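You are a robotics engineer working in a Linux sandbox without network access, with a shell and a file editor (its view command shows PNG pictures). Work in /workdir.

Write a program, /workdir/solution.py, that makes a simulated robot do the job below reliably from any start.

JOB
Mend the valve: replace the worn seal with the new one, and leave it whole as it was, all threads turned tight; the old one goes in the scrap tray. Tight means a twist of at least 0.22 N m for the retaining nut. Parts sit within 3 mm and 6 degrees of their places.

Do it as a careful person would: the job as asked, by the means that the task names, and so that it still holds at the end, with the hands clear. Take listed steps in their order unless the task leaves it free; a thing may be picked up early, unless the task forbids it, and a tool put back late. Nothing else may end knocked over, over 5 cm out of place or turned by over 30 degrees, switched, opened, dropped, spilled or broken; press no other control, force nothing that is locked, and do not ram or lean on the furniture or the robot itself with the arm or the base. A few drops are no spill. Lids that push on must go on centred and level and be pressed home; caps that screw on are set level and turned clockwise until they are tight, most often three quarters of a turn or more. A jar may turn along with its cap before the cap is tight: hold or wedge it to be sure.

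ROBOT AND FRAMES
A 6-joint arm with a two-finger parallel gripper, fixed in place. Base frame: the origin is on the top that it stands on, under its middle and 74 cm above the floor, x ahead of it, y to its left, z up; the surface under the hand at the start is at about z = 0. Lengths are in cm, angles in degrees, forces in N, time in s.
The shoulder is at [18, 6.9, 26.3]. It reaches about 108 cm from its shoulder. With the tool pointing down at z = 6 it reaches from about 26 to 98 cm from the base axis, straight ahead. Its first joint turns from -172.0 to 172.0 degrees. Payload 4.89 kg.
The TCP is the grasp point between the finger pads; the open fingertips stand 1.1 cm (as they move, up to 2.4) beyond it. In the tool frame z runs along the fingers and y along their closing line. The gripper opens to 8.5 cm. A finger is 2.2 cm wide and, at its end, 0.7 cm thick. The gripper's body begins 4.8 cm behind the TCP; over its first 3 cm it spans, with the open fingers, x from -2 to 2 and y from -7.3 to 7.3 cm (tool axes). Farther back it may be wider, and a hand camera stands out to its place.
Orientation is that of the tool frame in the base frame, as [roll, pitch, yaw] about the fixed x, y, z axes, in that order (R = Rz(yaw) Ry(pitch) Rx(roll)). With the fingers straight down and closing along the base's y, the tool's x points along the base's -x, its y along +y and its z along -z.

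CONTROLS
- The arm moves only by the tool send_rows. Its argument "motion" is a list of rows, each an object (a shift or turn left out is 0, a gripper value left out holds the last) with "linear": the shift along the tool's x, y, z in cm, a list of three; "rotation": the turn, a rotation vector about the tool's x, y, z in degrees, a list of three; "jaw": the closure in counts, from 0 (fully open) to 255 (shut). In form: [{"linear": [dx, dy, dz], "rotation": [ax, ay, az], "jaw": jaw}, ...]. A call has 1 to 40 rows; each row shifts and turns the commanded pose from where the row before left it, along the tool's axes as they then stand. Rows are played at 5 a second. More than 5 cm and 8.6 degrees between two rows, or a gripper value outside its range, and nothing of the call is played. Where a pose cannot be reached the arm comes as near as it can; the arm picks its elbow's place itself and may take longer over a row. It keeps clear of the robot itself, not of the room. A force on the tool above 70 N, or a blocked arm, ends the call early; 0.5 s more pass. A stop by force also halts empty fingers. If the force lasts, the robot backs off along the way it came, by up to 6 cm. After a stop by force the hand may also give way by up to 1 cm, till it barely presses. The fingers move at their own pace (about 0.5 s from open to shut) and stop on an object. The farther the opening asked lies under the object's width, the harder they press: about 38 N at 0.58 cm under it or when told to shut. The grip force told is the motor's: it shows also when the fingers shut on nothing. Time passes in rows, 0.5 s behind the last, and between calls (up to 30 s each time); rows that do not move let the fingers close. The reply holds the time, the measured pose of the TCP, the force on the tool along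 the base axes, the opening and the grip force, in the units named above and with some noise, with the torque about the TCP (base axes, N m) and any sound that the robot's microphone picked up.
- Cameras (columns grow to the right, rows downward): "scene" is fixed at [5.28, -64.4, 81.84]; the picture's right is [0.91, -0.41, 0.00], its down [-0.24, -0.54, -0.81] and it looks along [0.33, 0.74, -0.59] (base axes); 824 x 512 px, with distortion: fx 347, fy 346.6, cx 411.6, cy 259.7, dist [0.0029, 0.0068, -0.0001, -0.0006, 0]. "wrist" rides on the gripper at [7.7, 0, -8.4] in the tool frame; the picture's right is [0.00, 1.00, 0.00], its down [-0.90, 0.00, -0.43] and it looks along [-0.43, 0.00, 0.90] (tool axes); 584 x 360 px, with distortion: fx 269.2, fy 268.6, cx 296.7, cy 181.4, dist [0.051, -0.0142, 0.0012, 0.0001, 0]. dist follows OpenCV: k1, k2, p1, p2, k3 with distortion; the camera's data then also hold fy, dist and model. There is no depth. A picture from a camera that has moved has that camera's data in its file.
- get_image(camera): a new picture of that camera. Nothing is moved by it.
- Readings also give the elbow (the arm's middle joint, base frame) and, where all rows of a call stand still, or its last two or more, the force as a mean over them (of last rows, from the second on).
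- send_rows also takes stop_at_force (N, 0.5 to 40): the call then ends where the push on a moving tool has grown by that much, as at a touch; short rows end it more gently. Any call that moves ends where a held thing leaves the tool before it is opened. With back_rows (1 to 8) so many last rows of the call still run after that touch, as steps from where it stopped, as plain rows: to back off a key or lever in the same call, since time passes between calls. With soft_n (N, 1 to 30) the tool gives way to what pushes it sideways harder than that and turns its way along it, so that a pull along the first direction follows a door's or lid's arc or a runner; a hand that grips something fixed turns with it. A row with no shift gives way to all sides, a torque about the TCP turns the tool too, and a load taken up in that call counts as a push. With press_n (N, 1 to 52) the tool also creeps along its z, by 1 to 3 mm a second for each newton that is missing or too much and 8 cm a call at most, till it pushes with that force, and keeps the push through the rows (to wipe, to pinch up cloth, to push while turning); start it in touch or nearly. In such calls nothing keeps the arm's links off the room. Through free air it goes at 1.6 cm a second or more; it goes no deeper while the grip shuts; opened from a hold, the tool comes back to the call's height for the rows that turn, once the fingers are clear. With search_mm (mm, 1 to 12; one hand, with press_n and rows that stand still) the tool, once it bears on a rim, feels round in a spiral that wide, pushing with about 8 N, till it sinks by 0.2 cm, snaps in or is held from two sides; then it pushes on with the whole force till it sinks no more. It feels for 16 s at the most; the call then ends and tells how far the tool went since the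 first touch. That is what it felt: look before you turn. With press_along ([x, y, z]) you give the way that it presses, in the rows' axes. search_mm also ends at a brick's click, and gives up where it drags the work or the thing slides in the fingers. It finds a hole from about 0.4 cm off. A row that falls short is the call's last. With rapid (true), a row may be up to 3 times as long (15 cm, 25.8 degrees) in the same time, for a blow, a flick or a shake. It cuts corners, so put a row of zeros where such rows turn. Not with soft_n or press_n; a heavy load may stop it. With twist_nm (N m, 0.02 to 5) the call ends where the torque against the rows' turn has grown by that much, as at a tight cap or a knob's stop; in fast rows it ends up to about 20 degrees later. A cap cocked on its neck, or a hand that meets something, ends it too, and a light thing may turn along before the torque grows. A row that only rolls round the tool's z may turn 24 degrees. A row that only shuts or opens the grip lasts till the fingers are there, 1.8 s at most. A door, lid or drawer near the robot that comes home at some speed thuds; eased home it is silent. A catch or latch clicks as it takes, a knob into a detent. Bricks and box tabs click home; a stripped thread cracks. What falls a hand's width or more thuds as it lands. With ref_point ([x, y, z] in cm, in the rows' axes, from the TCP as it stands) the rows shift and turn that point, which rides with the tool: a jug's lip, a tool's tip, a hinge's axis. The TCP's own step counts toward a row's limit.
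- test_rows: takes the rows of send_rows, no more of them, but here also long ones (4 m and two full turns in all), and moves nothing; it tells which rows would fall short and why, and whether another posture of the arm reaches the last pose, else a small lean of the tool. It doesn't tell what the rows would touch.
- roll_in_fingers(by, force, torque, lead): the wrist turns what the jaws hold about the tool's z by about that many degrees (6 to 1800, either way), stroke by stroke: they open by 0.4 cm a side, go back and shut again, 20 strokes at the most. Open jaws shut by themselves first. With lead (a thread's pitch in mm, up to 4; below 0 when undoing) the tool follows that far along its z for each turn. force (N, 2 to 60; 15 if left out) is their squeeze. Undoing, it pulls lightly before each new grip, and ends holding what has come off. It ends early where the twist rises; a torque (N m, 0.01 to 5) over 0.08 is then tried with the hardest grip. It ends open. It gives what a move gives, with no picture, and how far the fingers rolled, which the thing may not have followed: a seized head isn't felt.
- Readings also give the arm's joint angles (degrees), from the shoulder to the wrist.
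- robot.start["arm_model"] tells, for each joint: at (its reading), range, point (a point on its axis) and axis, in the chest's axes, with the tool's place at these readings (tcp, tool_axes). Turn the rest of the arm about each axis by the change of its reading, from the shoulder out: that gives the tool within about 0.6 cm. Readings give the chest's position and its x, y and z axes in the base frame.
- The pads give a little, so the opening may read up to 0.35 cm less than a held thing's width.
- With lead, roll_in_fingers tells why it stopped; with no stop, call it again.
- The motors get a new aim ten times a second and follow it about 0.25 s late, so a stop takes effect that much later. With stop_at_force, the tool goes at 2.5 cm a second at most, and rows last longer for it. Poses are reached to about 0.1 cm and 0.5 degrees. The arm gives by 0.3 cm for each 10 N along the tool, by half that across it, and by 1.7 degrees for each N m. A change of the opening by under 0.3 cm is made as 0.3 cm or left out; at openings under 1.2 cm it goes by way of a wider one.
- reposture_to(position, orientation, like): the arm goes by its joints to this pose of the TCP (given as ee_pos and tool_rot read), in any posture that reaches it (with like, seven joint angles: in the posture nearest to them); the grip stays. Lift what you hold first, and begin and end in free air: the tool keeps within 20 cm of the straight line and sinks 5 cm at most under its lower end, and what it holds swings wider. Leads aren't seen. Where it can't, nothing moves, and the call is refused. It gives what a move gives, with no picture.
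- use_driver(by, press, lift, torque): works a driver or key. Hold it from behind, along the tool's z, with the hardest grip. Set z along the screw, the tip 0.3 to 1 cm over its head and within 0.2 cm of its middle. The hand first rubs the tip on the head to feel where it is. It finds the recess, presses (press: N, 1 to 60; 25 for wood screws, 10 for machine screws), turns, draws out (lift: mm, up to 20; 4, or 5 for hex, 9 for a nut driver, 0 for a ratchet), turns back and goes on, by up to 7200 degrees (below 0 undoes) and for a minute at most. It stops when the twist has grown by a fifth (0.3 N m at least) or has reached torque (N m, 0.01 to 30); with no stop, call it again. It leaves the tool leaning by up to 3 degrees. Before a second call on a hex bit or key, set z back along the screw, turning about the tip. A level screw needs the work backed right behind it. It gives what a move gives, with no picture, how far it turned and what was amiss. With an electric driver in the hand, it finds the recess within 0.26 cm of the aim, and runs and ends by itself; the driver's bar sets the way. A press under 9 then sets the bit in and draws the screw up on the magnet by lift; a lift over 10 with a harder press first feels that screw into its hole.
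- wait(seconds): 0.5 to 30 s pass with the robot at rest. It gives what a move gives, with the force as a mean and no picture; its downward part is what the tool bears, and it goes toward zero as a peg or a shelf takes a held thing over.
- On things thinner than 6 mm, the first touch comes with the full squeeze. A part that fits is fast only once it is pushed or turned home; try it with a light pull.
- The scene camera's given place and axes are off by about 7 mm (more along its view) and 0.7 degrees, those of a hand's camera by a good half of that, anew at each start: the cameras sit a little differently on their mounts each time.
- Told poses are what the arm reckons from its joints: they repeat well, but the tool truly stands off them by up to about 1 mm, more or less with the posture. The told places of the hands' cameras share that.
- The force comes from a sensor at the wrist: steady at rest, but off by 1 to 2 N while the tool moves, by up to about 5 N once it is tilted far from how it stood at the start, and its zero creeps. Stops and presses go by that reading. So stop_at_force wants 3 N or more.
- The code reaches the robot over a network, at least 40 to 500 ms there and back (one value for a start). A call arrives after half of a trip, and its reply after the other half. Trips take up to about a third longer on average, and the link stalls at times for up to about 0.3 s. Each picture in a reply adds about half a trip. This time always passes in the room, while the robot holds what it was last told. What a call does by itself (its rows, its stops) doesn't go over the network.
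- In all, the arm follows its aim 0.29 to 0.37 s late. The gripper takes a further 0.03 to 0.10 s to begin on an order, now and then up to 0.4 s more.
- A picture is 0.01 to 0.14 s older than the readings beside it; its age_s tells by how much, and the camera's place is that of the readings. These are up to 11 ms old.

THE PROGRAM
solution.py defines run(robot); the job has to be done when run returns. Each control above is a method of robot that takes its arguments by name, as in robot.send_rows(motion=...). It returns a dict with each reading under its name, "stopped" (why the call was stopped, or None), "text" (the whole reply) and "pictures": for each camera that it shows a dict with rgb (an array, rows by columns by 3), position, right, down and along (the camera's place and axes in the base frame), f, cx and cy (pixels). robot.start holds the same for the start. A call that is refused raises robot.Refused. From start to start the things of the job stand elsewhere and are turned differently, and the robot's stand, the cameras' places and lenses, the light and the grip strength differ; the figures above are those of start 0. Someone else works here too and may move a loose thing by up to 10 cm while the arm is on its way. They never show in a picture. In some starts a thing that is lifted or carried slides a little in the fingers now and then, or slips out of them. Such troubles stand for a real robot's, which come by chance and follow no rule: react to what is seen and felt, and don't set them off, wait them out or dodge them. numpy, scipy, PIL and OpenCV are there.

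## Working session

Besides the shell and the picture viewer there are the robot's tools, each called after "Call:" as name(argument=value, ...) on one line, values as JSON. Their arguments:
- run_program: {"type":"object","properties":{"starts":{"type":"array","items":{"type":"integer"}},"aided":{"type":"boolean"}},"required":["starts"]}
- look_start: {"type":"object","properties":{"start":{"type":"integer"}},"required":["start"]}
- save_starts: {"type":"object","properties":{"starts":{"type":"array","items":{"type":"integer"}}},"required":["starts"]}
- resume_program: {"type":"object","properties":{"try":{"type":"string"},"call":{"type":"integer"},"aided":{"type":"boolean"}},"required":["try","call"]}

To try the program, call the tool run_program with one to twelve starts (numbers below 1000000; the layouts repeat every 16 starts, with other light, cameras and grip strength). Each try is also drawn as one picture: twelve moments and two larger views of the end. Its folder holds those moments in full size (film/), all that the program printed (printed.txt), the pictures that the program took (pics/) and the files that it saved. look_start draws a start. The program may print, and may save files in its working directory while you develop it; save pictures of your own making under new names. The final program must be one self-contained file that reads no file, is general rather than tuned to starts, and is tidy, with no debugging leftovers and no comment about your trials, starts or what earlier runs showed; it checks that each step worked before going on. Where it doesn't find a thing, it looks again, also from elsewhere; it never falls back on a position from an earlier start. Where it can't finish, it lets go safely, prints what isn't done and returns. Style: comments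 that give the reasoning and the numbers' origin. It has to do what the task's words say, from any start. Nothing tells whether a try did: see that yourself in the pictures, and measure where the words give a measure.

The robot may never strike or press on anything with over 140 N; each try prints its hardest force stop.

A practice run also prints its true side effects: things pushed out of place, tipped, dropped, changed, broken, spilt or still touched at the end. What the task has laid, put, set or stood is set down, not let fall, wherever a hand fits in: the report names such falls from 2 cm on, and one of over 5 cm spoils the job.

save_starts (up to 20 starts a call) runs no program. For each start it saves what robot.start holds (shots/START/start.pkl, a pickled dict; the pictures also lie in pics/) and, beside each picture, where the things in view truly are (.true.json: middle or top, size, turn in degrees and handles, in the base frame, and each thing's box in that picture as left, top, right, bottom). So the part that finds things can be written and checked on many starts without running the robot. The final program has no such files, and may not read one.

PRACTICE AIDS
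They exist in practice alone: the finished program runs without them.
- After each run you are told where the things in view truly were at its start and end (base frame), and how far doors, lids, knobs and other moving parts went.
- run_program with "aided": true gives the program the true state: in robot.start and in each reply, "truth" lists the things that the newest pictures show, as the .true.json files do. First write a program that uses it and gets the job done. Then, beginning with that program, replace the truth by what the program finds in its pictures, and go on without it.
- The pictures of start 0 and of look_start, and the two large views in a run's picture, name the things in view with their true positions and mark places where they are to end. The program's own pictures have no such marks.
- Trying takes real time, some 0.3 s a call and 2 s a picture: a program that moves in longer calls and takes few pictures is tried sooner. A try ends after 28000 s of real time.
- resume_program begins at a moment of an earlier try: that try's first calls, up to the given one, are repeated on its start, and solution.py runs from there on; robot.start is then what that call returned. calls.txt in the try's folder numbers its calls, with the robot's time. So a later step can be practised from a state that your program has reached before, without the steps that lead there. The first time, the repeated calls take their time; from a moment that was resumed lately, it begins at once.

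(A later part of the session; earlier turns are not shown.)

Call:
run_program(starts=[183,185,186,187,189,190,191,192], aided=true)

```text
start 183: the program ran to its end; ended at 2869 s after 1324 calls; force stops 0; side effects: none; picture: runs/041_start183/film.png
truly, at the start (base frame, cm): new seal middle [76.1, 5.3, 0.8], turned -74.0 degrees; piston middle [60.0, 6.8, 9.2], turned 0.0 degrees; float middle [60.0, 6.8, 13.6], turned 0.0 degrees; retaining nut middle [60.0, 6.8, 16.7], turned 0.0 degrees; flush button middle [60.0, 6.8, 20.0], turned 0.0 degrees; worn seal middle [60.0, 6.8, 5.8], turned 0.0 degrees; valve scrap top [91.0, 9.0, 0.4], turned -148.0 degrees
truly, at the end (base frame, cm): new seal middle [76.1, 5.3, 0.8], turned -74.0 degrees; piston middle [60.0, 6.8, 9.2], turned 0.0 degrees; float middle [60.0, 6.8, 13.6], turned 0.0 degrees; retaining nut middle [60.0, 6.8, 16.7], turned 0.0 degrees; flush button middle [48.4, -2.8, 1.3], turned 84.0 degrees; worn seal middle [60.0, 6.8, 5.8], turned 0.0 degrees; valve scrap top [91.0, 9.0, 0.4], turned -148.0 degrees
flush button: the hand met something; trying again
flush button: the hand met something; trying again
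flush button: the hand met something; trying again
flush button: the hand met something; trying again
flush button: the hand met something; trying again

start 185: the program ran to its end; ended at 460 s after 240 calls; force stops 0; side effects: none; picture: runs/041_start185/film.png
truly, at the start (base frame, cm): new seal middle [77.9, -1.6, 0.8], turned 90.0 degrees; piston middle [50.0, 6.8, 9.2], turned 0.0 degrees; float middle [50.0, 6.8, 13.6], turned 0.0 degrees; retaining nut middle [50.0, 6.8, 16.7], turned 0.0 degrees; flush button middle [50.0, 6.8, 20.0], turned 0.0 degrees; worn seal middle [50.0, 6.8, 5.8], turned 0.0 degrees; valve scrap top [67.6, 11.2, 0.4], turned -132.0 degrees
truly, at the end (base frame, cm): new seal middle [77.9, -1.6, 0.8], turned 90.0 degrees; piston middle [50.0, 6.8, 9.2], turned 0.0 degrees; float middle [50.0, 6.8, 13.6], turned 0.0 degrees; retaining nut middle [50.0, 6.8, 16.7], turned 0.0 degrees; worn seal middle [50.0, 6.8, 5.8], turned 0.0 degrees; valve scrap top [67.6, 11.2, 0.4], turned -132.0 degrees; leaflet middle [54.1, 41.1, 13.3], turned -4.0 degrees
GIVEUP flush button the flush button is nowhere to be seen

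start 186: the program ran to its end; ended at 1547 s after 818 calls; force stops 0; side effects: none; picture: runs/041_start186/film.png
truly, at the start (base frame, cm): new seal middle [48.6, -40.3, 0.8], turned 173.0 degrees; piston middle [40.2, -30.5, 9.2], turned -45.0 degrees; float middle [40.2, -30.5, 13.6], turned -45.0 degrees; retaining nut middle [40.2, -30.5, 16.7], turned -45.0 degrees; flush button middle [40.2, -30.5, 20.0], turned -45.0 degrees; worn seal middle [40.2, -30.5, 5.8], turned -45.0 degrees; valve scrap top [62.6, -51.2, 0.4], turned -67.0 degrees
truly, at the end (base frame, cm): new seal middle [48.6, -40.3, 0.8], turned 173.0 degrees; piston middle [40.2, -30.5, 9.2], turned -45.0 degrees; float middle [40.2, -30.5, 13.6], turned -45.0 degrees; retaining nut middle [40.2, -30.5, 16.7], turned -45.0 degrees; flush button middle [37.0, -51.3, 1.3], turned -62.0 degrees; worn seal middle [40.2, -30.5, 5.8], turned -45.0 degrees; valve scrap top [64.0, -52.8, 0.4], turned -120.0 degrees
flush button: the fingers did not close on it; trying again
flush button: the hand met something; trying again
flush button: the fingers did not close on it; trying again
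flush button: it slipped out of the fingers; trying again

start 187: the program ran to its end; ended at 3022 s after 1890 calls; force stops 0; side effects: none; picture: runs/041_start187/film.png
truly, at the start (base frame, cm): new seal middle [69.0, 13.8, 0.8], turned -11.0 degrees; piston middle [55.0, 6.8, 9.2], turned 0.0 degrees; float middle [55.0, 6.8, 13.6], turned 0.0 degrees; retaining nut middle [55.0, 6.8, 16.7], turned 0.0 degrees; flush button middle [55.0, 6.8, 20.0], turned 0.0 degrees; worn seal middle [55.0, 6.8, 5.8], turned 0.0 degrees; valve scrap top [84.2, 6.5, 0.4], turned -30.0 degrees; leaflet middle [59.2, 36.4, 13.3], turned 3.0 degrees
truly, at the end (base frame, cm): new seal middle [69.0, 13.8, 0.8], turned -11.0 degrees; piston middle [55.0, 6.8, 9.2], turned 0.0 degrees; float middle [55.0, 6.8, 13.6], turned 0.0 degrees; retaining nut middle [55.0, 6.8, 16.7], turned 0.0 degrees; flush button middle [102.9, 40.3, 1.7], turned -9.0 degrees; worn seal middle [55.0, 6.8, 5.8], turned 0.0 degrees; valve scrap top [84.2, 6.5, 0.4], turned -30.0 degrees
flush button: the hand met something; trying again
flush button: the arm fell short; trying again
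flush button: the arm fell short; trying again
flush button: the arm fell short; trying again
flush button: the arm fell short; trying again
flush button: the arm fell short; trying again
flush button: the hand has no room to take it; trying again
flush button: the hand met something; trying again
flush button: the hand met something; trying again
flush button: the hand has no room to take it; trying again
flush button: the hand has no room to take it; trying again
flush button: the hand has no room to take it; trying again
flush button: the hand has no room to take it; trying again
flush button: the hand has no room to take it; trying again
GIVEUP flush button the flush button failed 8 times

start 189: the program ran to its end; ended at 1738 s after 869 calls; force stops 0; side effects: none; picture: runs/041_start189/film.png
truly, at the start (base frame, cm): new seal middle [67.7, -9.1, 0.8], turned -92.0 degrees; piston middle [55.0, -8.2, 9.2], turned 0.0 degrees; float middle [55.0, -8.2, 13.6], turned 0.0 degrees; retaining nut middle [55.0, -8.2, 16.7], turned 0.0 degrees; flush button middle [55.0, -8.2, 20.0], turned 0.0 degrees; worn seal middle [55.0, -8.2, 5.8], turned 0.0 degrees; valve scrap top [80.8, -16.1, 0.4], turned 33.0 degrees
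truly, at the end (base frame, cm): new seal middle [67.7, -9.1, 0.8], turned -92.0 degrees; piston middle [55.0, -8.2, 9.2], turned 0.0 degrees; float middle [55.0, -8.2, 13.6], turned 0.0 degrees; retaining nut middle [55.0, -8.2, 16.7], turned 0.0 degrees; flush button middle [116.4, 21.9, 2.6], turned 155.0 degrees; worn seal middle [55.0, -8.2, 5.8], turned 0.0 degrees; valve scrap top [80.8, -16.1, 0.4], turned 33.0 degrees; leaflet middle [56.7, 20.8, 13.3], turned 15.0 degrees
flush button: the hand met something; trying again
GIVEUP flush button the flush button is nowhere to be seen

start 190: the program ran to its end; ended at 401 s after 212 calls; force stops 0; side effects: valve button on the floor; picture: runs/041_start190/film.png
truly, at the start (base frame, cm): new seal middle [71.4, -4.8, 0.8], turned -20.0 degrees; piston middle [55.0, -8.2, 9.2], turned 0.0 degrees; float middle [55.0, -8.2, 13.6], turned 0.0 degrees; retaining nut middle [55.0, -8.2, 16.7], turned 0.0 degrees; flush button middle [55.0, -8.2, 20.0], turned 0.0 degrees; worn seal middle [55.0, -8.2, 5.8], turned 0.0 degrees; valve scrap top [74.8, -17.1, 0.4], turned -159.0 degrees
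truly, at the end (base frame, cm): new seal middle [71.4, -4.8, 0.8], turned -20.0 degrees; piston middle [55.0, -8.2, 9.2], turned 0.0 degrees; float middle [55.0, -8.2, 13.6], turned 0.0 degrees; retaining nut middle [55.0, -8.2, 16.7], turned 0.0 degrees; worn seal middle [55.0, -8.2, 5.8], turned 0.0 degrees; valve scrap top [74.8, -17.1, 0.4], turned -159.0 degrees; leaflet middle [66.2, 16.2, 13.3], turned 8.0 degrees
GIVEUP flush button the flush button is nowhere to be seen

start 191: the program ran to its end; ended at 4686 s after 1718 calls; force stops 0; side effects: none; picture: runs/041_start191/film.png
truly, at the start (base frame, cm): new seal middle [72.8, 0.3, 0.8], turned -104.0 degrees; piston middle [55.0, 1.8, 9.2], turned 0.0 degrees; float middle [55.0, 1.8, 13.6], turned 0.0 degrees; retaining nut middle [55.0, 1.8, 16.7], turned 0.0 degrees; flush button middle [55.0, 1.8, 20.0], turned 0.0 degrees; worn seal middle [55.0, 1.8, 5.8], turned 0.0 degrees; valve scrap top [90.3, -2.1, 0.4], turned -21.0 degrees
truly, at the end (base frame, cm): new seal middle [72.8, 0.3, 0.8], turned -104.0 degrees; piston middle [55.0, 1.8, 9.2], turned 0.0 degrees; float middle [55.0, 1.8, 13.6], turned 0.0 degrees; retaining nut middle [55.0, 1.8, 16.7], turned 0.0 degrees; flush button middle [54.1, 23.8, 2.1], turned 157.0 degrees; worn seal middle [55.0, 1.8, 5.8], turned 0.0 degrees; valve scrap top [92.3, -3.1, 0.4], turned -18.0 degrees; leaflet middle [57.5, 35.7, 13.3], turned 13.0 degrees
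flush button: the hand met something; trying again
flush button: the hand met something; trying again
flush button: the hand met something; trying again
flush button: the hand met something; trying again
flush button: the hand met something; trying again
flush button: the hand met something; trying again
GIVEUP flush button the flush button is nowhere to be seen

start 192: the program ran to its end; ended at 1032 s after 598 calls; force stops 0; side effects: none; picture: runs/041_start192/film.png
truly, at the start (base frame, cm): new seal middle [65.3, -32.8, 0.8], turned 51.0 degrees; piston middle [54.3, -23.5, 9.2], turned -45.0 degrees; float middle [54.3, -23.5, 13.6], turned -45.0 degrees; retaining nut middle [54.3, -23.5, 16.7], turned -45.0 degrees; flush button middle [54.3, -23.5, 20.0], turned -45.0 degrees; worn seal middle [54.3, -23.5, 5.8], turned -45.0 degrees; valve scrap top [78.5, -43.2, 0.4], turned -44.0 degrees
truly, at the end (base frame, cm): new seal middle [65.3, -32.8, 0.8], turned 51.0 degrees; piston middle [54.3, -23.5, 9.2], turned -45.0 degrees; float middle [54.3, -23.5, 13.6], turned -45.0 degrees; retaining nut middle [54.3, -23.5, 16.7], turned -45.0 degrees; flush button middle [74.6, -25.0, 1.3], turned 53.0 degrees; worn seal middle [54.3, -23.5, 5.8], turned -45.0 degrees; valve scrap top [78.2, -43.6, 0.4], turned -42.0 degrees; leaflet middle [75.5, -10.1, 13.3], turned -40.0 degrees; scrap tray middle [78.2, -43.6, 1.1], turned -42.0 degrees
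```

```bash
cd /workdir && ls && wc -l main.py dev.py && cat mk.sh && cat dev.py
```

```text
aided.py
bds.pkl
bds.py
bds2.pkl
body.py
btn.png
cal.pkl
cal0.py
crops.py
data.py
dev.py
drop.py
ds.py
e1.py
e10.py
e11.py
e12.py
e13.py
e14.py
e15.py
e16.py
e2.py
e3.py
e4.py
e5.py
e6.py
e7.py
e8.py
e9.py
ed.py
geo.py
hold.pkl
inj.py
last.sh
lib0.py
log.txt
m4.npy
main.py
main_v1.py
main_v2.py
main_v3.py
main_v4.py
main_v5.py
main_v6.py
main_v7.py
main_v8.py
mk.sh
off.py
pics
pr.py
rep.py
rep2.py
rep3.py
runs
sheet.py
shots
side.py
solution.py
start0
t1.py
t10.py
t11.py
t12.py
t13.py
t14.py
t15.py
t16.py
t17.py
t18.py
t19.py
t2.py
t20.py
t21.py
t22.py
t23.py
t24.py
t25.py
t26.py
t27.py
t28.py
t29.py
t3.py
t30.py
t31.py
t32.py
t33.py
t34.py
t35.py
t36.py
t37.py
t38.py
t39.py
t4.py
t40.py
t41.py
t42.py
t43.py
t44.py
t45.py
t46.py
t5.py
t6.py
t7.py
t8.py
t9.py
tmp.png
up.py
v
vis.py
 1689 main.py
   67 dev.py
 1756 total
cat main.py dev.py > solution.py; python3 -m pyflakes main.py 2>/dev/null; python3 -c "import ast;ast.parse(open('solution.py').read())"


# ================= development wrapper
import json as _json, time as _time, traceback as _tb, builtins as _b
_L=open('log.txt','w',buffering=1); _T={}; _M=[]; _S={'n':0,'job':None}
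def _log(*a): _b.print(*a,file=_L)
def print(*a): _b.print(*a); _log('PRINT',*a)
def _r(x,n=2): return np.round(np.array(x,float),n).tolist()
class _Proxy:
    def __init__(s,r): s.r=r; s.start=r.start; s.Refused=r.Refused; s.note(r.start)
    def note(s,r):
        for t in r.get('truth',[]):
            if 'centre' in t: _T[t['name']]=t
            elif t['name']=='valve scrap': _T['tray']={'centre':t['top'],'tilt':0,'yaw':t['yaw']}
    def __getattr__(s,k):
        def f(**kw):
            r=getattr(s.r,k)(**kw); s.note(r); _S['n']+=1; who=[x.name for x in _tb.extract_stack()[:-1] if x.name not in('f','g','play','follow','<lambda>','<genexpr>')][-2:]
            if k=='test_rows':
                if 'every row' not in r['text']: _log(_S['n'],'test',r['text'][:110])
            elif k=='get_image':
                j=_S['job']; a=j.arm
                _M.append(dict(cam=kw['camera'],who=who,call=_S['n'],w=a.opening,ee=a.reply['ee_pos'],rot=a.reply['tool_rot'],truth=r.get('truth',[]),mount=a.camera.mount.tolist(),tint=a.camera.tint.tolist(),valve=None if j.table is None else j.table.valve.tolist(),part=_S.get('part'),held=None if j.hold is None else [j.hold.pose.origin.tolist(),j.hold.pose.axes.tolist()],loose={p.name:q.origin.tolist() for p,q in j.table.loose.items()} if j.table else None))
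                _json.dump(_M,open('meta.json','w')); _log(_S['n'],'look',who)
            else:
                ex=[l[:60] for l in r['text'].split('\n') if l.startswith(('heard','out of','fingers r'))]; h=''
                t=_T.get(_S.get('part'))
                if t and _S['job'].hold is not None: h=(_r(np.array(t['centre'])-r['ee_pos'],1),t['tilt'])
                _log(_S['n'],'/'.join(who),r['clock'],r['ee_pos'],'F',_r(r.get('mean force',r['contact_force']),1),'Tz',r['ft_torque'][2],'w',r['grip_width'],h,ex or '',(r['stopped'] or '')[:50])
            return r
        return f
def _hook(cls,name,after=None,before=None):
    old=getattr(cls,name)
    def g(s,*a,**k):
        if before: before(s,*a)
        r=old(s,*a,**k)
        if after: after(s,r,*a)
        return r
    setattr(cls,name,g)
def _err(part,pose):
    t=_T.get(part.name)
    return t and (_r(pose.outward(part.shape.height/2*UP)-t['centre']),'lean',_r(np.degrees(np.arccos(np.clip(pose.axes[2,2],-1,1))),0),t['tilt'])
def _b4(s,d,part): _S['part']=part.name; _log('=====',part.name,d.__name__)
_hook(Job,'persist',before=_b4)
_hook(Job,'survey',lambda s,r:_log('## valve',_r(s.table.valve),_T.get('piston',{}).get('centre'),'mount',_r(s.arm.camera.mount),'tray',s.table.tray and _r(s.table.tray.origin),_T.get('tray'),[_err(p,q) for p,q in s.table.loose.items()]))
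_hook(Job,'locate',lambda s,r,p:_log('## locate',p.name,_r(r[0].origin),_err(p,r[0])))
_hook(Job,'grip',before=lambda s,h,f:_log('## grip',h.part.name,_err(h.part,s.arm.tool.carries(h.pose))))
_hook(Job,'check_hold',lambda s,r,v:_log('## hold',s.hold.part.name,_err(s.hold.part,s.arm.tool.carries(s.hold.pose))))
_hook(Job,'height_on_stem',lambda s,r,p:_log('## height',p.name,r and round(r,2),_T.get(p.name,{}).get('foot_top_z')))
_hook(Job,'choose_yaw',lambda s,r,tcp,*a:_log('## yaw',round(r-s.arm.bearing(tcp(0))),'crowd',round(s.table.crowding(*s.arm.balls(tcp(r),r,a[0],a[1]),a[2]),1)))
_hook(Job,'choose_parking',lambda s,r,p:_log('## park',_r(r-s.table.valve,0)))
_hook(Job,'choose_righting',lambda s,r,p,q:_log('## righting',_r(r[0]),'turned',round(r[1]-s.arm.bearing(r[0])),'tilt',r[2],'->',round(r[3].tilt),'goal',r[3].lean,'cost',round(s.hand_cost(*r[:3],r[3].width+1.4,p),1)))
_hook(Table,'newcomers',lambda s,r,p,c:_log('## newcomers',_r(r,0),_T.get(_S.get('part'),{}).get('centre')))
_ff=fit_fallen
def fit_fallen(v,p,q,g):
    r=_ff(v,p,q,g); _log('## fallen',p.name,len(v),_r(q,0),round(r[0],2),r[1] and _err(p,r[1])); return r
_fs=fit_on_stem
def fit_on_stem(v,p,q):
    r=_fs(v,p,q); _log('## stemfit',p.name,len(v),round(r[0],2),r[1] and round(r[1].origin[2],2)); return r
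_hook(Job,'carry',lambda s,r,*a:_log('## carry'))
_hook(Job,'twist_home',lambda s,r:_log('## twist',r))
_hook(Job,'__init__',lambda s,r,*a:_S.update(job=s))
_run=run
def run(robot):
    t=_time.process_time()
    try: _run(_Proxy(robot))
    except Exception: _log(_tb.format_exc()); raise
    finally: _log('cpu',_time.process_time()-t)
```

```bash
cd /workdir && sed -n 1,620p main.py
```

```text
"""Replaces the worn seal of a flush valve.

The valve is a stem on a bolted plate. From below it carries the seal, the piston, the float, the retaining nut
and the flush button. The robot takes these off from the top, parks them on bare table, lays the worn seal in the
scrap tray and builds the valve up again on the new seal.

All things are found by laying their outlines on the edges in the wrist camera's pictures. Lengths are in cm,
angles in degrees, forces in N; the table is at z = 0.
"""
from contextlib import suppress
from dataclasses import dataclass
from functools import partial
from itertools import product

import cv2
import numpy as np
from scipy.ndimage import map_coordinates
from scipy.spatial import ConvexHull
from scipy.spatial.transform import Rotation


class Mishap(Exception):
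    """A step went wrong in a way that a fresh attempt may mend."""


class Lost(Mishap):
    """The part has got away."""


class OutOfReach(Mishap):
    """The arm has no way to the place."""


class GiveUp(Exception):
    """The job cannot go on."""


# ---------------------------------------------------------------- geometry

UP = np.array([0.0, 0.0, 1.0])


def heading(degrees):
    """Level unit vector(s) at that angle from the base's x axis."""
    a = np.radians(degrees)
    return np.stack([np.cos(a), np.sin(a), np.zeros_like(a)], -1)


def azimuth(vector):
    return np.degrees(np.arctan2(vector[1], vector[0]))


def wrap(degrees):
    return (degrees + 180) % 360 - 180


def level(points):
    return np.asarray(points, float) * [1, 1, 0]


def apart(a, b):
    """Level distance."""
    return np.linalg.norm(level(a - b), axis=-1)


def circle(radius, z, count=16):
    return radius * heading(np.arange(count) * 360.0 / count) + z * UP


def grid(middle, half, step):
    """Points of a level square, as a list."""
    line = np.arange(-half, half + step / 2, step)
    x, y = np.meshgrid(line, line)
    return level(middle) + np.stack([x.ravel(), y.ravel(), np.zeros(x.size)], -1)


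def turn(vector):
    """Rotation matrix of a rotation vector."""
    return Rotation.from_rotvec(vector, degrees=True).as_matrix()


def tool_axes(yaw, tilt):
    """The fingers close level, and point down but for a tilt toward `yaw`; the camera is on the side behind."""
    return turn(yaw * UP) @ np.diag([-1.0, 1.0, -1.0]) @ turn([0, -tilt, 0])


@dataclass
class Pose:
    """A frame: its origin and its axes as columns. A part's origin is the middle of its foot."""
    origin: np.ndarray
    axes: np.ndarray

    @property
    def lean(self):
        return np.degrees(np.arccos(np.clip(self.axes[2, 2], -1, 1)))

    @property
    def stands(self):
        """Whether it is upright on the bare table, as far as a fit can tell."""
        return self.lean < 8 and self.origin[2] < 0.25

    def outward(self, points):
        return self.origin + points @ self.axes.T

    def inward(self, points):
        return (points - self.origin) @ np.linalg.inv(self.axes).T

    def carries(self, other):
        return Pose(self.outward(other.origin), self.axes @ other.axes)

    def sees(self, other):
        return Pose(self.inward(other.origin), np.linalg.inv(self.axes) @ other.axes)


def leaning(lean, toward):
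    """The rotation that leans the vertical over toward a heading."""
    return turn(lean * heading(toward + 90))


def upright(origin, yaw=0.0):
    return Pose(np.array(origin, float), turn(yaw * UP))


# ---------------------------------------------------------------- shapes

class Turned:
    """A solid of revolution. Its profile lists (radius, height) from the bore at its foot outward, up and in.

    `creases` numbers the corners that show even within the outline, as those between chrome faces do.
    """

    def __init__(self, *profile, creases=()):
        self.profile = np.array(profile, float)
        self.creases = creases
        self.radius, self.height = self.profile.max(0)
        self.middle = self.height / 2 * UP

    def lift(self, lean):
        """The height of its middle over the ground that it rests on at that lean."""
        a = np.radians(lean)
        return ((self.profile - self.middle[1:]) @ [abs(np.sin(a)), -np.cos(a)]).max()

    def lowest(self, pose):
        return pose.outward(self.middle)[2] - self.lift(pose.lean)

    def posed(self, middle, axes):
        return Pose(middle - axes @ self.middle, axes)

    def radius_at(self, z):
        radii, heights = self.profile[1:-1].T
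        return np.interp(z, heights, radii, left=0, right=0)

    def wall_points(self):
        """Points in the wall: seen from any side, they fall inside the outline."""
        return np.vstack([circle(0.5 * (self.radius_at(z) + 1.2), z, 12) for z in np.array([0.2, 0.6, 0.9]) * self.height])

    def facets(self):
        """The middles of small patches on its walls and top, and their normals, each as long as its patch is large."""
        out, step = heading(np.arange(0, 360, 10)), np.radians(10)
        corners = np.vstack([self.profile, self.profile[-1] * [[0.6, 1], [0, 1]]])
        middles, faces = (corners[1:] + corners[:-1]) / 2, np.diff(corners, axis=0)
        return (np.vstack([r * out + z * UP for r, z in middles]),
                np.vstack([r * step * (dz * out - dr * UP) for (r, _), (dr, dz) in zip(middles, faces)]))

    def hides(self, points, eye):
        """Which points have the solid between them and the eye."""
        rays = eye - points
        rays /= np.linalg.norm(rays, axis=1, keepdims=True)
        probes = points[:, None] + np.geomspace(0.3, 25, 24)[:, None] * rays[:, None]
        return (np.hypot(probes[..., 0], probes[..., 1]) < self.radius_at(probes[..., 2]) - 0.06).any(1)

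    def edges(self, eye):
        """Points and tangents of the outline as the eye sees it, and of the rims of the bore."""
        angles = np.arange(0, 360, 7.5)
        out, along = heading(angles), heading(angles + 90)
        corners = self.profile
        faces = np.roll(corners, -1, 0) - corners
        normals = faces[:, ::-1] * [1, -1]
        facing = normals[:, :1] * (out @ eye - corners[:, :1]) + normals[:, 1:] * (eye[2] - corners[:, 1:]) > 0
        points, tangents = [], []
        for i, (r, z) in enumerate(corners):
            # A rim is outline where one of its two faces is turned to the eye and the other away.
            seen = facing[0] if i == 0 else facing[i - 1] if i == len(corners) - 1 else facing[i] != facing[i - 1]
            if i in self.creases:
                seen = facing[i] | facing[i - 1]
            points.append((r * out + z * UP)[seen])
            tangents.append(along[seen])
            # A wall is outline where its normal is square to the line of sight.
            if faces[i, 1] > 0.35:
                cosine = (r - normals[i, 1] * (eye[2] - z) / normals[i, 0]) / max(np.hypot(*eye[:2]), 1e-6)
                for side in (-1, 1) if abs(cosine) < 1 else ():
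                    limb = heading(azimuth(eye) + side * np.degrees(np.arccos(cosine)))
                    wall = faces[i, 0] * limb + faces[i, 1] * UP
                    count = int(np.ceil(np.linalg.norm(wall) / 0.35))
                    points.append(r * limb + z * UP + (np.arange(count)[:, None] + 0.5) / count * wall)
                    tangents.append(np.tile(wall, (count, 1)))
        points, tangents = np.vstack(points), np.vstack(tangents)
        seen = ~self.hides(points, eye)
        return points[seen], tangents[seen]


class Square:
    """The straight stretches of a level square rim, and the solid that stands in its middle, if any."""

    def __init__(self, half, z, core=None):
        self.core = core
        stretch = np.linspace(-0.75, 0.75, 16)[:, None] * half
        sides = (0, 90, 180, 270)
        self.points = np.vstack([half * heading(side) + stretch * heading(side + 90) + z * UP for side in sides])
        self.tangents = np.repeat([heading(side + 90) for side in sides], len(stretch), 0)

    def edges(self, eye):
        if self.core is None:
            return self.points, self.tangents
        seen = ~self.core.hides(self.points, eye)
        points, tangents = self.core.edges(eye)
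        return np.vstack([self.points[seen], points]), np.vstack([self.tangents[seen], tangents])


@dataclass(eq=False)
class Part:
    name: str
    shape: Turned
    colour: str
    seat: float    # height of its foot in the whole valve
    width: float   # where the fingers take it
    tilt: float    # of the hand that takes it
    rise: float    # of the TCP over its foot
    back: float    # of the TCP behind its axis
    support: float   # the least share of its outline that has to show; less for black rubber and chrome
    on_stem: float   # the same on the stem, which hides some of the outline and by itself matches some

    def grasp(self, foot, yaw):
        """The TCP's place for taking the part where it stands upright."""
        return foot + self.rise * UP - self.back * heading(yaw)


# The sizes are the parts' own, measured in pictures. Button and nut sit at the top of the stem and are taken from
# above. The others are taken with the hand tilted by 45 degrees and a little behind the axis: so the stem passes
# the gripper's body by 1.3 cm, and the camera stays off the table. A seal is taken by its hub, above the flange.
SEAL = Turned((1.12, 0), (2.85, 0.03), (2.86, 0.42), (1.77, 0.42), (1.77, 1.6), (1.12, 1.6))
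WORN_SEAL = Part('worn seal', SEAL, 'black', 5.0, 3.6, 45, 3.0, 0.83, 0.5, 0.35)
NEW_SEAL = Part('new seal', SEAL, 'red', 5.0, 3.6, 45, 3.0, 0.83, 0.55, 0.35)
PISTON = Part('piston', Turned((1.14, 0), (2.9, 0), (2.9, 0.5), (2.72, 0.5), (2.7, 4.3), (2.1, 5.2), (1.14, 5.2)),
              'plain', 6.6, 5.4, 45, 3.4, 0.4, 0.64, 0.35)
FLOAT = Part('float', Turned((1.14, 0), (2.6, 0), (2.9, 0.3), (2.9, 3.2), (2.5, 3.6), (1.14, 3.6)),
             'blue', 11.8, 5.8, 45, 2.4, 0.4, 0.7, 0.38)
NUT = Part('retaining nut', Turned((1.15, 0), (2.38, 0), (2.4, 1.5), (1.6, 2.66), (1.15, 2.66)),
           'plain', 15.4, 4.8, 0, 2.5, 0, 0.7, 0.5)
BUTTON = Part('flush button', Turned((0.63, 0), (1.15, 0), (1.85, 0.75), (2.0, 1.3), (2.2, 1.35), (2.2, 2.0), (1.9, 2.5),
                                     (1.88, 2.5), creases=(1, 2, 5)),
              'plain', 18.8, 4.4, 0, 2.9, 0, 0.52, 0.38)

# The whole valve over its plate: gasket, seat and piston, float, nut, stem, button.
STACK = Turned((0.1, 0.8), (4.36, 0.8), (4.36, 0.9), (2.7, 0.9), (2.7, 11.85), (2.9, 12.2), (2.9, 15.0), (2.4, 15.4),
               (2.4, 17.1), (1.6, 18.15), (1.1, 18.15), (1.1, 18.8), (1.6, 18.8), (1.9, 19.7), (2.2, 20.0),
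               (2.2, 20.9), (1.87, 21.3), (1.85, 21.3))
VALVE = Square(7.02, 0.68, STACK)
TRAY = Square(5.5, 2.2)
TRAY_FLOOR = 0.4
STEM_TOP = 20.05    # the end of the pin that takes the button
THREAD_TOP = 18.0   # from here up the stem narrows to that pin, which leads a bore on from 0.5 cm off

# ---------------------------------------------------------------- pictures

# `red` and `blue` are the logarithms of R/G and B/G less those of the table, which takes out the camera's colour
# cast and all shading; `light` is the logarithm of the brightness over that of the surroundings. In (red, blue),
# grey things are near (-0.1, 0.2), the float (-0.6, 0.55), the new seal (0.9, 0.05) and the tray (0.3, -0.45).
# A sheen or strong light takes up to half off these three.
COLOURS = {
    'table': lambda red, blue, light: (np.hypot(red, blue) < 0.09) & (light > -0.7),
    'grey': lambda red, blue, light: (blue - 0.5 * red > 0.12) & (blue - red < 0.6) & (red < 0.1),
    'blue': lambda red, blue, light: (blue - red > 0.5) & (red < -0.2),
    'red': lambda red, blue, light: (red > 0.32) & (blue > -0.2),
    'orange': lambda red, blue, light: (red > 0.11) & (red < 0.5) & (blue < -0.06),
    'black': lambda red, blue, light: (light < -0.5) & (np.hypot(red, blue) < 0.4),
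    # White, grey or chrome, which mirrors whatever is over it: anything but table or a strong colour.
    'plain': lambda red, blue, light: ((np.hypot(red, blue) > 0.09) | (abs(light) > 0.35)) & (abs(blue - red) < 0.6),
}

# The wrist camera in the tool's frame, as the robot's description gives it.
WRIST_CAMERA = Pose(np.array([7.7, 0, -8.4]), np.array([[0, 1, 0], [-0.904, 0, -0.427], [-0.427, 0, 0.904]]).T)


def finger_reach(opening):
    """How far the fingertips stand beyond the TCP: they swing forward as they close."""
    return np.interp(opening, [0, 3.6, 5.8, 8.5], [2.4, 2.27, 1.9, 1.1])


class Camera:
    """What is learnt about a camera: how it sits off its told pose (cm, degrees), and the table's tint in it."""

    def __init__(self):
        self.mount = np.zeros(6)
        self.tint = np.array([0.06, -0.19])


class View:
    """One picture. Given the gripper's opening, it is the wrist camera's, and the fingers are masked out."""

    def __init__(self, picture, camera, opening=None):
        self.camera = camera
        u, _, vt = np.linalg.svd(np.array([picture[key] for key in ('right', 'down', 'along')], float).T)
        self.told = Pose(np.array(picture['position'], float), u @ vt)
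        self.focal = np.array([picture['f'], picture.get('fy', picture['f'])])
        self.centre = np.array([picture['cx'], picture['cy']])
        self.dist = picture.get('dist', [0] * 5)

        rgb = cv2.GaussianBlur(np.asarray(picture['rgb'], np.float32), (0, 0), 0.8)
        r, g, b = cv2.split(rgb)
        # Brightness counts less than colour, so that shadows make weak edges.
        self.contrast = np.dstack([0.2 * (r + g + b), r - g, b - g])
        r, g, b = cv2.split(np.log(cv2.GaussianBlur(rgb, (0, 0), 0.8) + 6))
        self.tint = np.dstack([r - g, b - g])
        light = (r + g + b) / 3
        self.light = light - cv2.medianBlur((light * 40).astype(np.uint8), 75) / np.float32(40)
        self.unmasked = np.ones(light.shape, np.uint8)
        if opening is not None:
            self.mask_fingers(opening)

    def mask_fingers(self, opening):
        tip, half = finger_reach(opening), opening / 2
        pad = [(x, half + y, z) for x in (-1.25, 1.25) for y in (-0.15, 1.0) for z in (tip + 0.2, tip - 4)]
        link = [(x, half + y, z) for x in (-2, 2) for y, z in ((0.4, tip - 3.5), (1.8, tip - 2), (-0.5, -5), (5, -5.5))]
        for corners in (pad, link):
            for side in (1, -1):
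                pixels, _ = self.project(self.told.outward(WRIST_CAMERA.inward(np.array(corners) * [1, side, 1])))
                cv2.fillConvexPoly(self.unmasked, cv2.convexHull(pixels.round().astype(np.int32)), 0)

    def eye(self, mount=None):
        mount = self.camera.mount if mount is None else mount
        return self.told.carries(Pose(mount[:3], turn(mount[3:])))

    def project(self, points, mount=None):
        """The points' pixels (OpenCV's lens model), and which of them are in sight."""
        own = self.eye(mount).inward(points)
        x, y = (np.clip(own[..., k] / np.maximum(own[..., 2], 0.1), -1.6, 1.6) for k in (0, 1))
        k1, k2, p1, p2, k3 = self.dist
< truncated lines 339-353 >
...e colour, and which are in sight at all."""
        pixels, seen = self.project(points)
        tint = self.pick(self.tint, pixels) - (self.camera.tint if table is None else table)
        return COLOURS[colour](tint[..., 0], tint[..., 1], self.pick(self.light, pixels)) & seen, seen

    def share(self, colour, points, table=None):
        """The share of each set of points that shows the colour; less, if much of the set is out of sight."""
        matches, seen = self.shows(colour, points, table)
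        return matches.sum(-1) / np.maximum(seen.sum(-1), 0.6 * seen.shape[-1])

    def tint_at(self, points):
        return np.median(self.pick(self.tint, self.project(points)[0]), axis=-2)

    def outline(self, shape, pose):
        """The shape's edge points in its own frame, their pixels, the normals there, and which are in sight."""
        points, tangents = shape.edges(pose.inward(self.eye().origin))
        pixels, seen = self.project(pose.outward(points))
        along = self.project(pose.outward(points + 0.01 * tangents))[0] - pixels
        along /= np.maximum(np.linalg.norm(along, axis=1, keepdims=True), 1e-9)
        return points, pixels, along[:, ::-1] * [1, -1], seen

    def sharpness(self, shape, pose, shifts):
        """How sharp the outline is in the picture (0 to 1), for each shift of the pose."""
        points, _, normals, _ = self.outline(shape, pose)
        pixels, seen = self.project(pose.outward(points) + shifts[:, None])
        change = self.pick(self.contrast, pixels + 1.5 * normals) - self.pick(self.contrast, pixels - 1.5 * normals)
        sharp = np.minimum(np.linalg.norm(change, axis=-1) / 20, 1) * seen
        return sharp.sum(1) / np.maximum(seen.sum(1), 0.6 * len(points))

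    def news(self, earlier, colour, points):
        """Which points show the colour and have changed since an earlier view from here, and which are in sight."""
        now, before = (view.pick(view.contrast, view.project(points)[0]) for view in (self, earlier))
        matches, seen = self.shows(colour, points)
        return matches & (np.linalg.norm(now - before, axis=-1) > 10), seen

    def find_edges(self, pixels, normals, reach):
        """Looks across each expected edge, `reach` pixels to either side, for a sharp and near change of colour.

        Returns its strength (0 for none, up to 1) and its pixel. Grain makes changes of up to 4 levels.
        """
        steps = np.arange(-reach - 1.5, reach + 1.51, 0.5)
        line = pixels[:, None] + steps[:, None] * normals[:, None]
        band = line[:, :, None] + np.array([[-1], [0], [1]]) * (normals[:, ::-1] * [1, -1])[:, None, None]
        colours = np.stack([map_coordinates(channel, [band[..., 1], band[..., 0]], order=1, mode='nearest').mean(2)
                            for channel in np.moveaxis(self.contrast, -1, 0)], -1)
        change = np.linalg.norm(colours[:, 4:] - colours[:, :-4], axis=-1)
        before, here, after, steps = change[:, :-2], change[:, 1:-1], change[:, 2:], steps[3:-3]
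        peak = (here > before) & (here >= after) & (here > 4) & (self.pick(self.unmasked, line[:, 3:-3]) > 0)
        merit = peak * np.minimum(here, 30) * np.exp(-0.7 * (steps / reach) ** 2)
        best = np.arange(len(pixels)), merit.argmax(1)
        before, here, after = before[best], here[best], after[best]
        offsets = steps[best[1]] + 0.25 * (after - before) / np.maximum(2 * here - before - after, 1e-6)
        return peak[best] * np.minimum(here / 15, 1), pixels + offsets[:, None] * normals


def best_shift(views, shape, pose, shifts):
    """Of the shifts of the pose, the one with the sharpest outline: that sharpness and the new pose."""
    sharp = np.mean([view.sharpness(shape, pose, shifts) for view in views], 0)
    return sharp.max(), Pose(pose.origin + shifts[sharp.argmax()], pose.axes)


def freedom(shift=(0, 0, 0), rotation=(0, 0, 0), mount=(0,) * 6):
    """One way in which a fit may change things, as large as that change is likely to be."""
    return np.concatenate([shift, rotation, mount]).astype(float)


SLIDE = [freedom(shift=(1, 0, 0)), freedom(shift=(0, 1, 0))]
SWIVEL = [freedom(rotation=10 * UP)]
MOUNT = [freedom(mount=0.3 * unit) for unit in np.eye(6)]   # about 0.3 cm and 0.3 degrees, by the description


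def fit(views, shape, start, freedoms, reaches, pivot=0.0):
    """Lays the shape's outline on the edges in the views, in rounds of shrinking reach (pixels).

    The shape turns about the point at height `pivot` on its axis. With MOUNT among the freedoms, the camera's mount
    is corrected too. Returns the support, the share of the outline that lies on a clear edge, and the pose.
    """
    camera, freedoms = views[0].camera, np.array(freedoms)
    first_mount, amounts = camera.mount, np.zeros(len(freedoms))

    def state(amounts):
        change = amounts @ freedoms
        axes = turn(change[3:6]) @ start.axes
        return Pose(start.origin + change[:3] + pivot * (start.axes - axes)[:, 2], axes), first_mount + change[6:]

    def misses(amounts, matches):
        pose, mount = state(amounts)
        return np.concatenate([((view.project(pose.outward(points), mount)[0] - pixels) * normals).sum(1)
                               for view, points, pixels, normals in matches])

    for reach in reaches:
        pose, camera.mount = state(amounts)
        matches, strengths, in_sight = [], [], 0
        for view in views:
            points, pixels, normals, seen = view.outline(shape, pose)
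            strength, pixels = view.find_edges(pixels, normals, reach)
            found = seen & (strength > 0)
            matches.append((view, points[found], pixels[found], normals[found]))
            strengths.append(strength[found])
            in_sight += seen.sum()
        miss = misses(amounts, matches)
        slopes = np.stack([misses(amounts + 0.01 * unit, matches) - miss for unit in np.eye(len(amounts))], 1) / 0.01
        step = np.zeros(len(amounts))
        for _ in range(6):
            # Cauchy weights keep stray edges out; neighbouring points err alike, so four of them count as one.
            weighted = 0.25 * slopes.T / (1 + ((miss + slopes @ step) / max(0.6, reach / 4)) ** 2)
            step = -np.linalg.solve(weighted @ slopes + np.eye(len(amounts)), weighted @ miss + amounts)
        amounts = amounts + step
    pose, camera.mount = state(amounts)
    return np.concatenate(strengths) @ np.exp(-0.5 * misses(amounts, matches) ** 2) / max(in_sight, 30), pose


def best_of(results):
    return max(results, key=lambda result: result[0], default=(0, None))


def best_few(results, count):
    return [pose for _, pose in sorted(results, key=lambda result: -result[0])[:count]]


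def peaks(places, scores, count, floor, spacing):
    """The places with the best scores over the floor, no two of them closer than the spacing."""
    scores, found = np.array(scores, float), []
    while len(found) < count and len(scores) and scores.max() > floor:
        found.append(places[scores.argmax()])
        scores[apart(places, found[-1]) < spacing] = -np.inf
    return found


def blobs(view, colour, places, inner, outer, count):
    """Places where the inner points show the colour and the outer ones do not."""
    places = places[view.shows(colour, places + inner[0])[0] | view.shows(colour, places + inner[len(inner) // 2])[0]]
    scores = view.share(colour, places[:, None] + inner) - view.share(colour, places[:, None] + outer)
    return peaks(places, scores, count, 0.15, 0.7 * np.hypot(*outer[0, :2]))


ROUND_PLATE = circle(11, 0, 24)   # just outside the corners of the valve's plate


def valve_guesses(view, middle, half):
    """Places where a blue ring stands over a grey plate on evenly tinted ground."""
    places = grid(middle, half, 0.7)
    blue = view.share('blue', places[:, None] + circle(2.6, FLOAT.seat + 2.4, 12))
    places, blue = places[blue > 0.2, None], blue[blue > 0.2]
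    if not len(places):
        return []
    table = view.tint_at(places + ROUND_PLATE)[:, None]
    scores = blue * view.share('grey', places + circle(6, 0.7), table) * view.share('table', places + ROUND_PLATE, table)
    return peaks(places[:, 0], scores, 5, 0.1, 6)


def fit_square(view, shape, place):
    starts = [best_shift([view], shape, upright(place, yaw), grid(0 * UP, 2, 0.2)) for yaw in range(0, 90, 5)]
    return best_of(fit([view], shape, start, SLIDE + SWIVEL, (5, 3, 2)) for start in best_few(starts, 3))


def spot_valve(views, middle, half):
    """The valve's pose, or None. Blue bins and the arm's own blue caps match no more than 0.4 of its outline."""
    support, pose = best_of(fit_square(view, VALVE, place) for view in views for place in valve_guesses(view, middle, half))
    return pose if support > 0.5 else None


def spot_tray(view, middle, half):
    """The pose of the scrap tray, or None. The leaflet's prints and wooden things have no such rim."""
    inner = np.vstack([circle(2.5, 1), circle(4.5, 1)])
    support, pose = best_of(fit_square(view, TRAY, place)
                            for place in blobs(view, 'orange', grid(middle, half, 0.7), inner, circle(9, 1), 2))
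    if support > 0.45 and view.share('orange', pose.origin + circle(4.3, 1)) > 0.6:
        return pose
    return None


def spot_part(view, part, places):
    """The support and pose of the best match for the part at the places on the table."""
    shape, results = part.shape, []
    inner = np.vstack([circle(1.6, 0.7 * shape.height, 12), circle(2.2, 0.6 * shape.height, 12)])
    for place in blobs(view, part.colour, places, inner, circle(4.5, 0.5 * shape.height), 6):
        _, start = best_shift([view], shape, upright(place), grid(0 * UP, 1.4, 0.2))
        support, pose = fit([view], shape, start, SLIDE, (4, 2.5, 2))
        if coloured([view], part, pose) > 0.55:
            results.append((support, pose))
    return best_of(results)


def coloured(views, part, pose):
    return np.mean([view.share(part.colour, pose.outward(part.shape.wall_points())) for view in views])


def fit_on_stem(views, part, valve):
    """The support and pose of the best match for the part anywhere from its seat up the stem, level or cocked."""
    shape, results = part.shape, []
    rise = [freedom(shift=0.3 * UP)] + [0.04 * slide for slide in SLIDE]   # a bore has a little play
    cock = [way for axis in heading([0, 90]) for way in (freedom(shift=0.2 * axis), freedom(rotation=10 * axis))]
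    starts = [best_shift(views, shape, upright(valve + z * UP), np.outer(np.arange(-5, 6) / 10, UP))[1]
              for z in np.arange(part.seat, STEM_TOP + 0.5, 1.0)]
    for start in [upright(valve + part.seat * UP)] + starts:
        # Chance matches come with more freedom, and far up the stem against the leaflet's prints; these count less.
        for freedoms, reaches, handicap in ((rise, (3, 2), 0), (rise + cock, (6, 5, 4, 3, 2), 0.15)):
            support, pose = fit(views, shape, start, freedoms, reaches, shape.height / 2)
            results.append((support - handicap - 0.1 * (pose.origin[2] > part.seat + 1.6), pose))
    # Under a warm lamp a plain part this high up can have the very tint of the table.
    return best_of(result for result in results if part.colour == 'plain' or coloured(views, part, result[1]) > 0.5)


def sheen(view, pose, shifts):
    """For each shift of the button's pose, how well the grey in the view (0 to 1) is the chrome that mirrors upward."""
    shape, eye = BUTTON.shape, view.eye().origin
    points, normals = shape.facets()
    middle = pose.outward(shape.middle)
    sight = (middle - eye) / np.linalg.norm(middle - eye)
    normals = normals @ pose.axes.T
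    areas = (-normals @ sight).clip(0) * ~shape.hides(points, pose.inward(eye))
    areas *= sight[2] + 2 * normals[:, 2] * areas / (normals ** 2).sum(1) > 0
    both = view.shows('grey', pose.outward(points[areas > 0]) + shifts[:, None])[0] @ areas[areas > 0]
    around = grid(middle, 3, 0.4) + middle[2] * UP
    grey = view.shows('grey', around[apart(around, middle) < 3] + shifts[:, None])[0].sum(1) * 0.4 ** 2 * abs(sight[2])
    return 2 * both / (areas.sum() + np.maximum(grey, both))


def fit_tipped_button(views, place, shifts, lean):
    """The support and pose of the button near the place, if it rests at that lean.

    Much of its chrome then mirrors the table and has no outline, so the grey patch counts too. By chance that patch
    matches to about 0.65.
    """
    shape, results = BUTTON.shape, []
    for toward in range(0, 360, 10):
        pose = shape.posed(place + shape.lift(lean) * UP, leaning(lean, toward))
        matches = np.mean([sheen(view, pose, shifts) for view in views], 0)
        results.append((matches.max(), Pose(pose.origin + shifts[matches.argmax()], pose.axes)))
    match, start = best_of(results)
    support, pose = fit(views, shape, start, [0.3 * slide for slide in SLIDE] + SWIVEL, (3, 2, 2), shape.height / 2)
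    return support + 0.7 * (match - 0.65), pose


def right_way_up(views, pose):
    """Whether the button shows the face that the pose says. Only its foot has a dark socket; the outlines are alike."""
    def light(view, radius):
        ring = pose.outward(circle(radius, BUTTON.shape.height * (pose.lean < 90)))
        return np.median(view.pick(view.light, view.project(ring)[0]))
    return (np.median([light(view, 0.95) - light(view, 0.3) for view in views]) > 0.3) == (pose.lean > 90)


def fit_fallen(views, part, place, grounds):
    """The support and pose of the part near the place, resting in any way on ground at one of these heights."""
    shape, results = part.shape, []
    shifts = np.vstack([grid(0 * UP, 2, 0.2) + ground * UP for ground in grounds])
    if part is BUTTON:
        # It can rest on its conical underside or on its rim.
        results += [fit_tipped_button(views, place, shifts, lean) for lean in (47, 90)]
    for lean in (0, 20, 45, 90, 135, 160, 180):
        flat = lean % 180 == 0
        starts = [best_shift(views, shape, shape.posed(place + shape.lift(lean) * UP, leaning(lean, toward)), shifts)
                  for toward in ([0] if flat else range(0, 360, 15))]
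        for start in best_few(starts, 3):
            tumble = [] if flat else [freedom(rotation=10 * axis) for axis in start.axes.T[:2]]
            support, pose = fit(views, shape, start, SLIDE + [freedom(shift=0.2 * UP)] + tumble,
                                (4, 3, 2) if flat else (6, 4, 3, 2, 2), shape.height / 2)
            if part is BUTTON and abs(pose.lean - 90) > 60 and not right_way_up(views, pose):
                continue
            # A fit that is free to tumble matches a little better by chance, most of all among chrome's reflections.
            if coloured(views, part, pose) > 0.5 and -0.35 < shape.lowest(pose) < max(grounds) + 0.35:
                results.append((support + (0.03 if flat else -0.08 * (part is BUTTON)), pose))
    return best_of(results)


# ---------------------------------------------------------------- the arm
```

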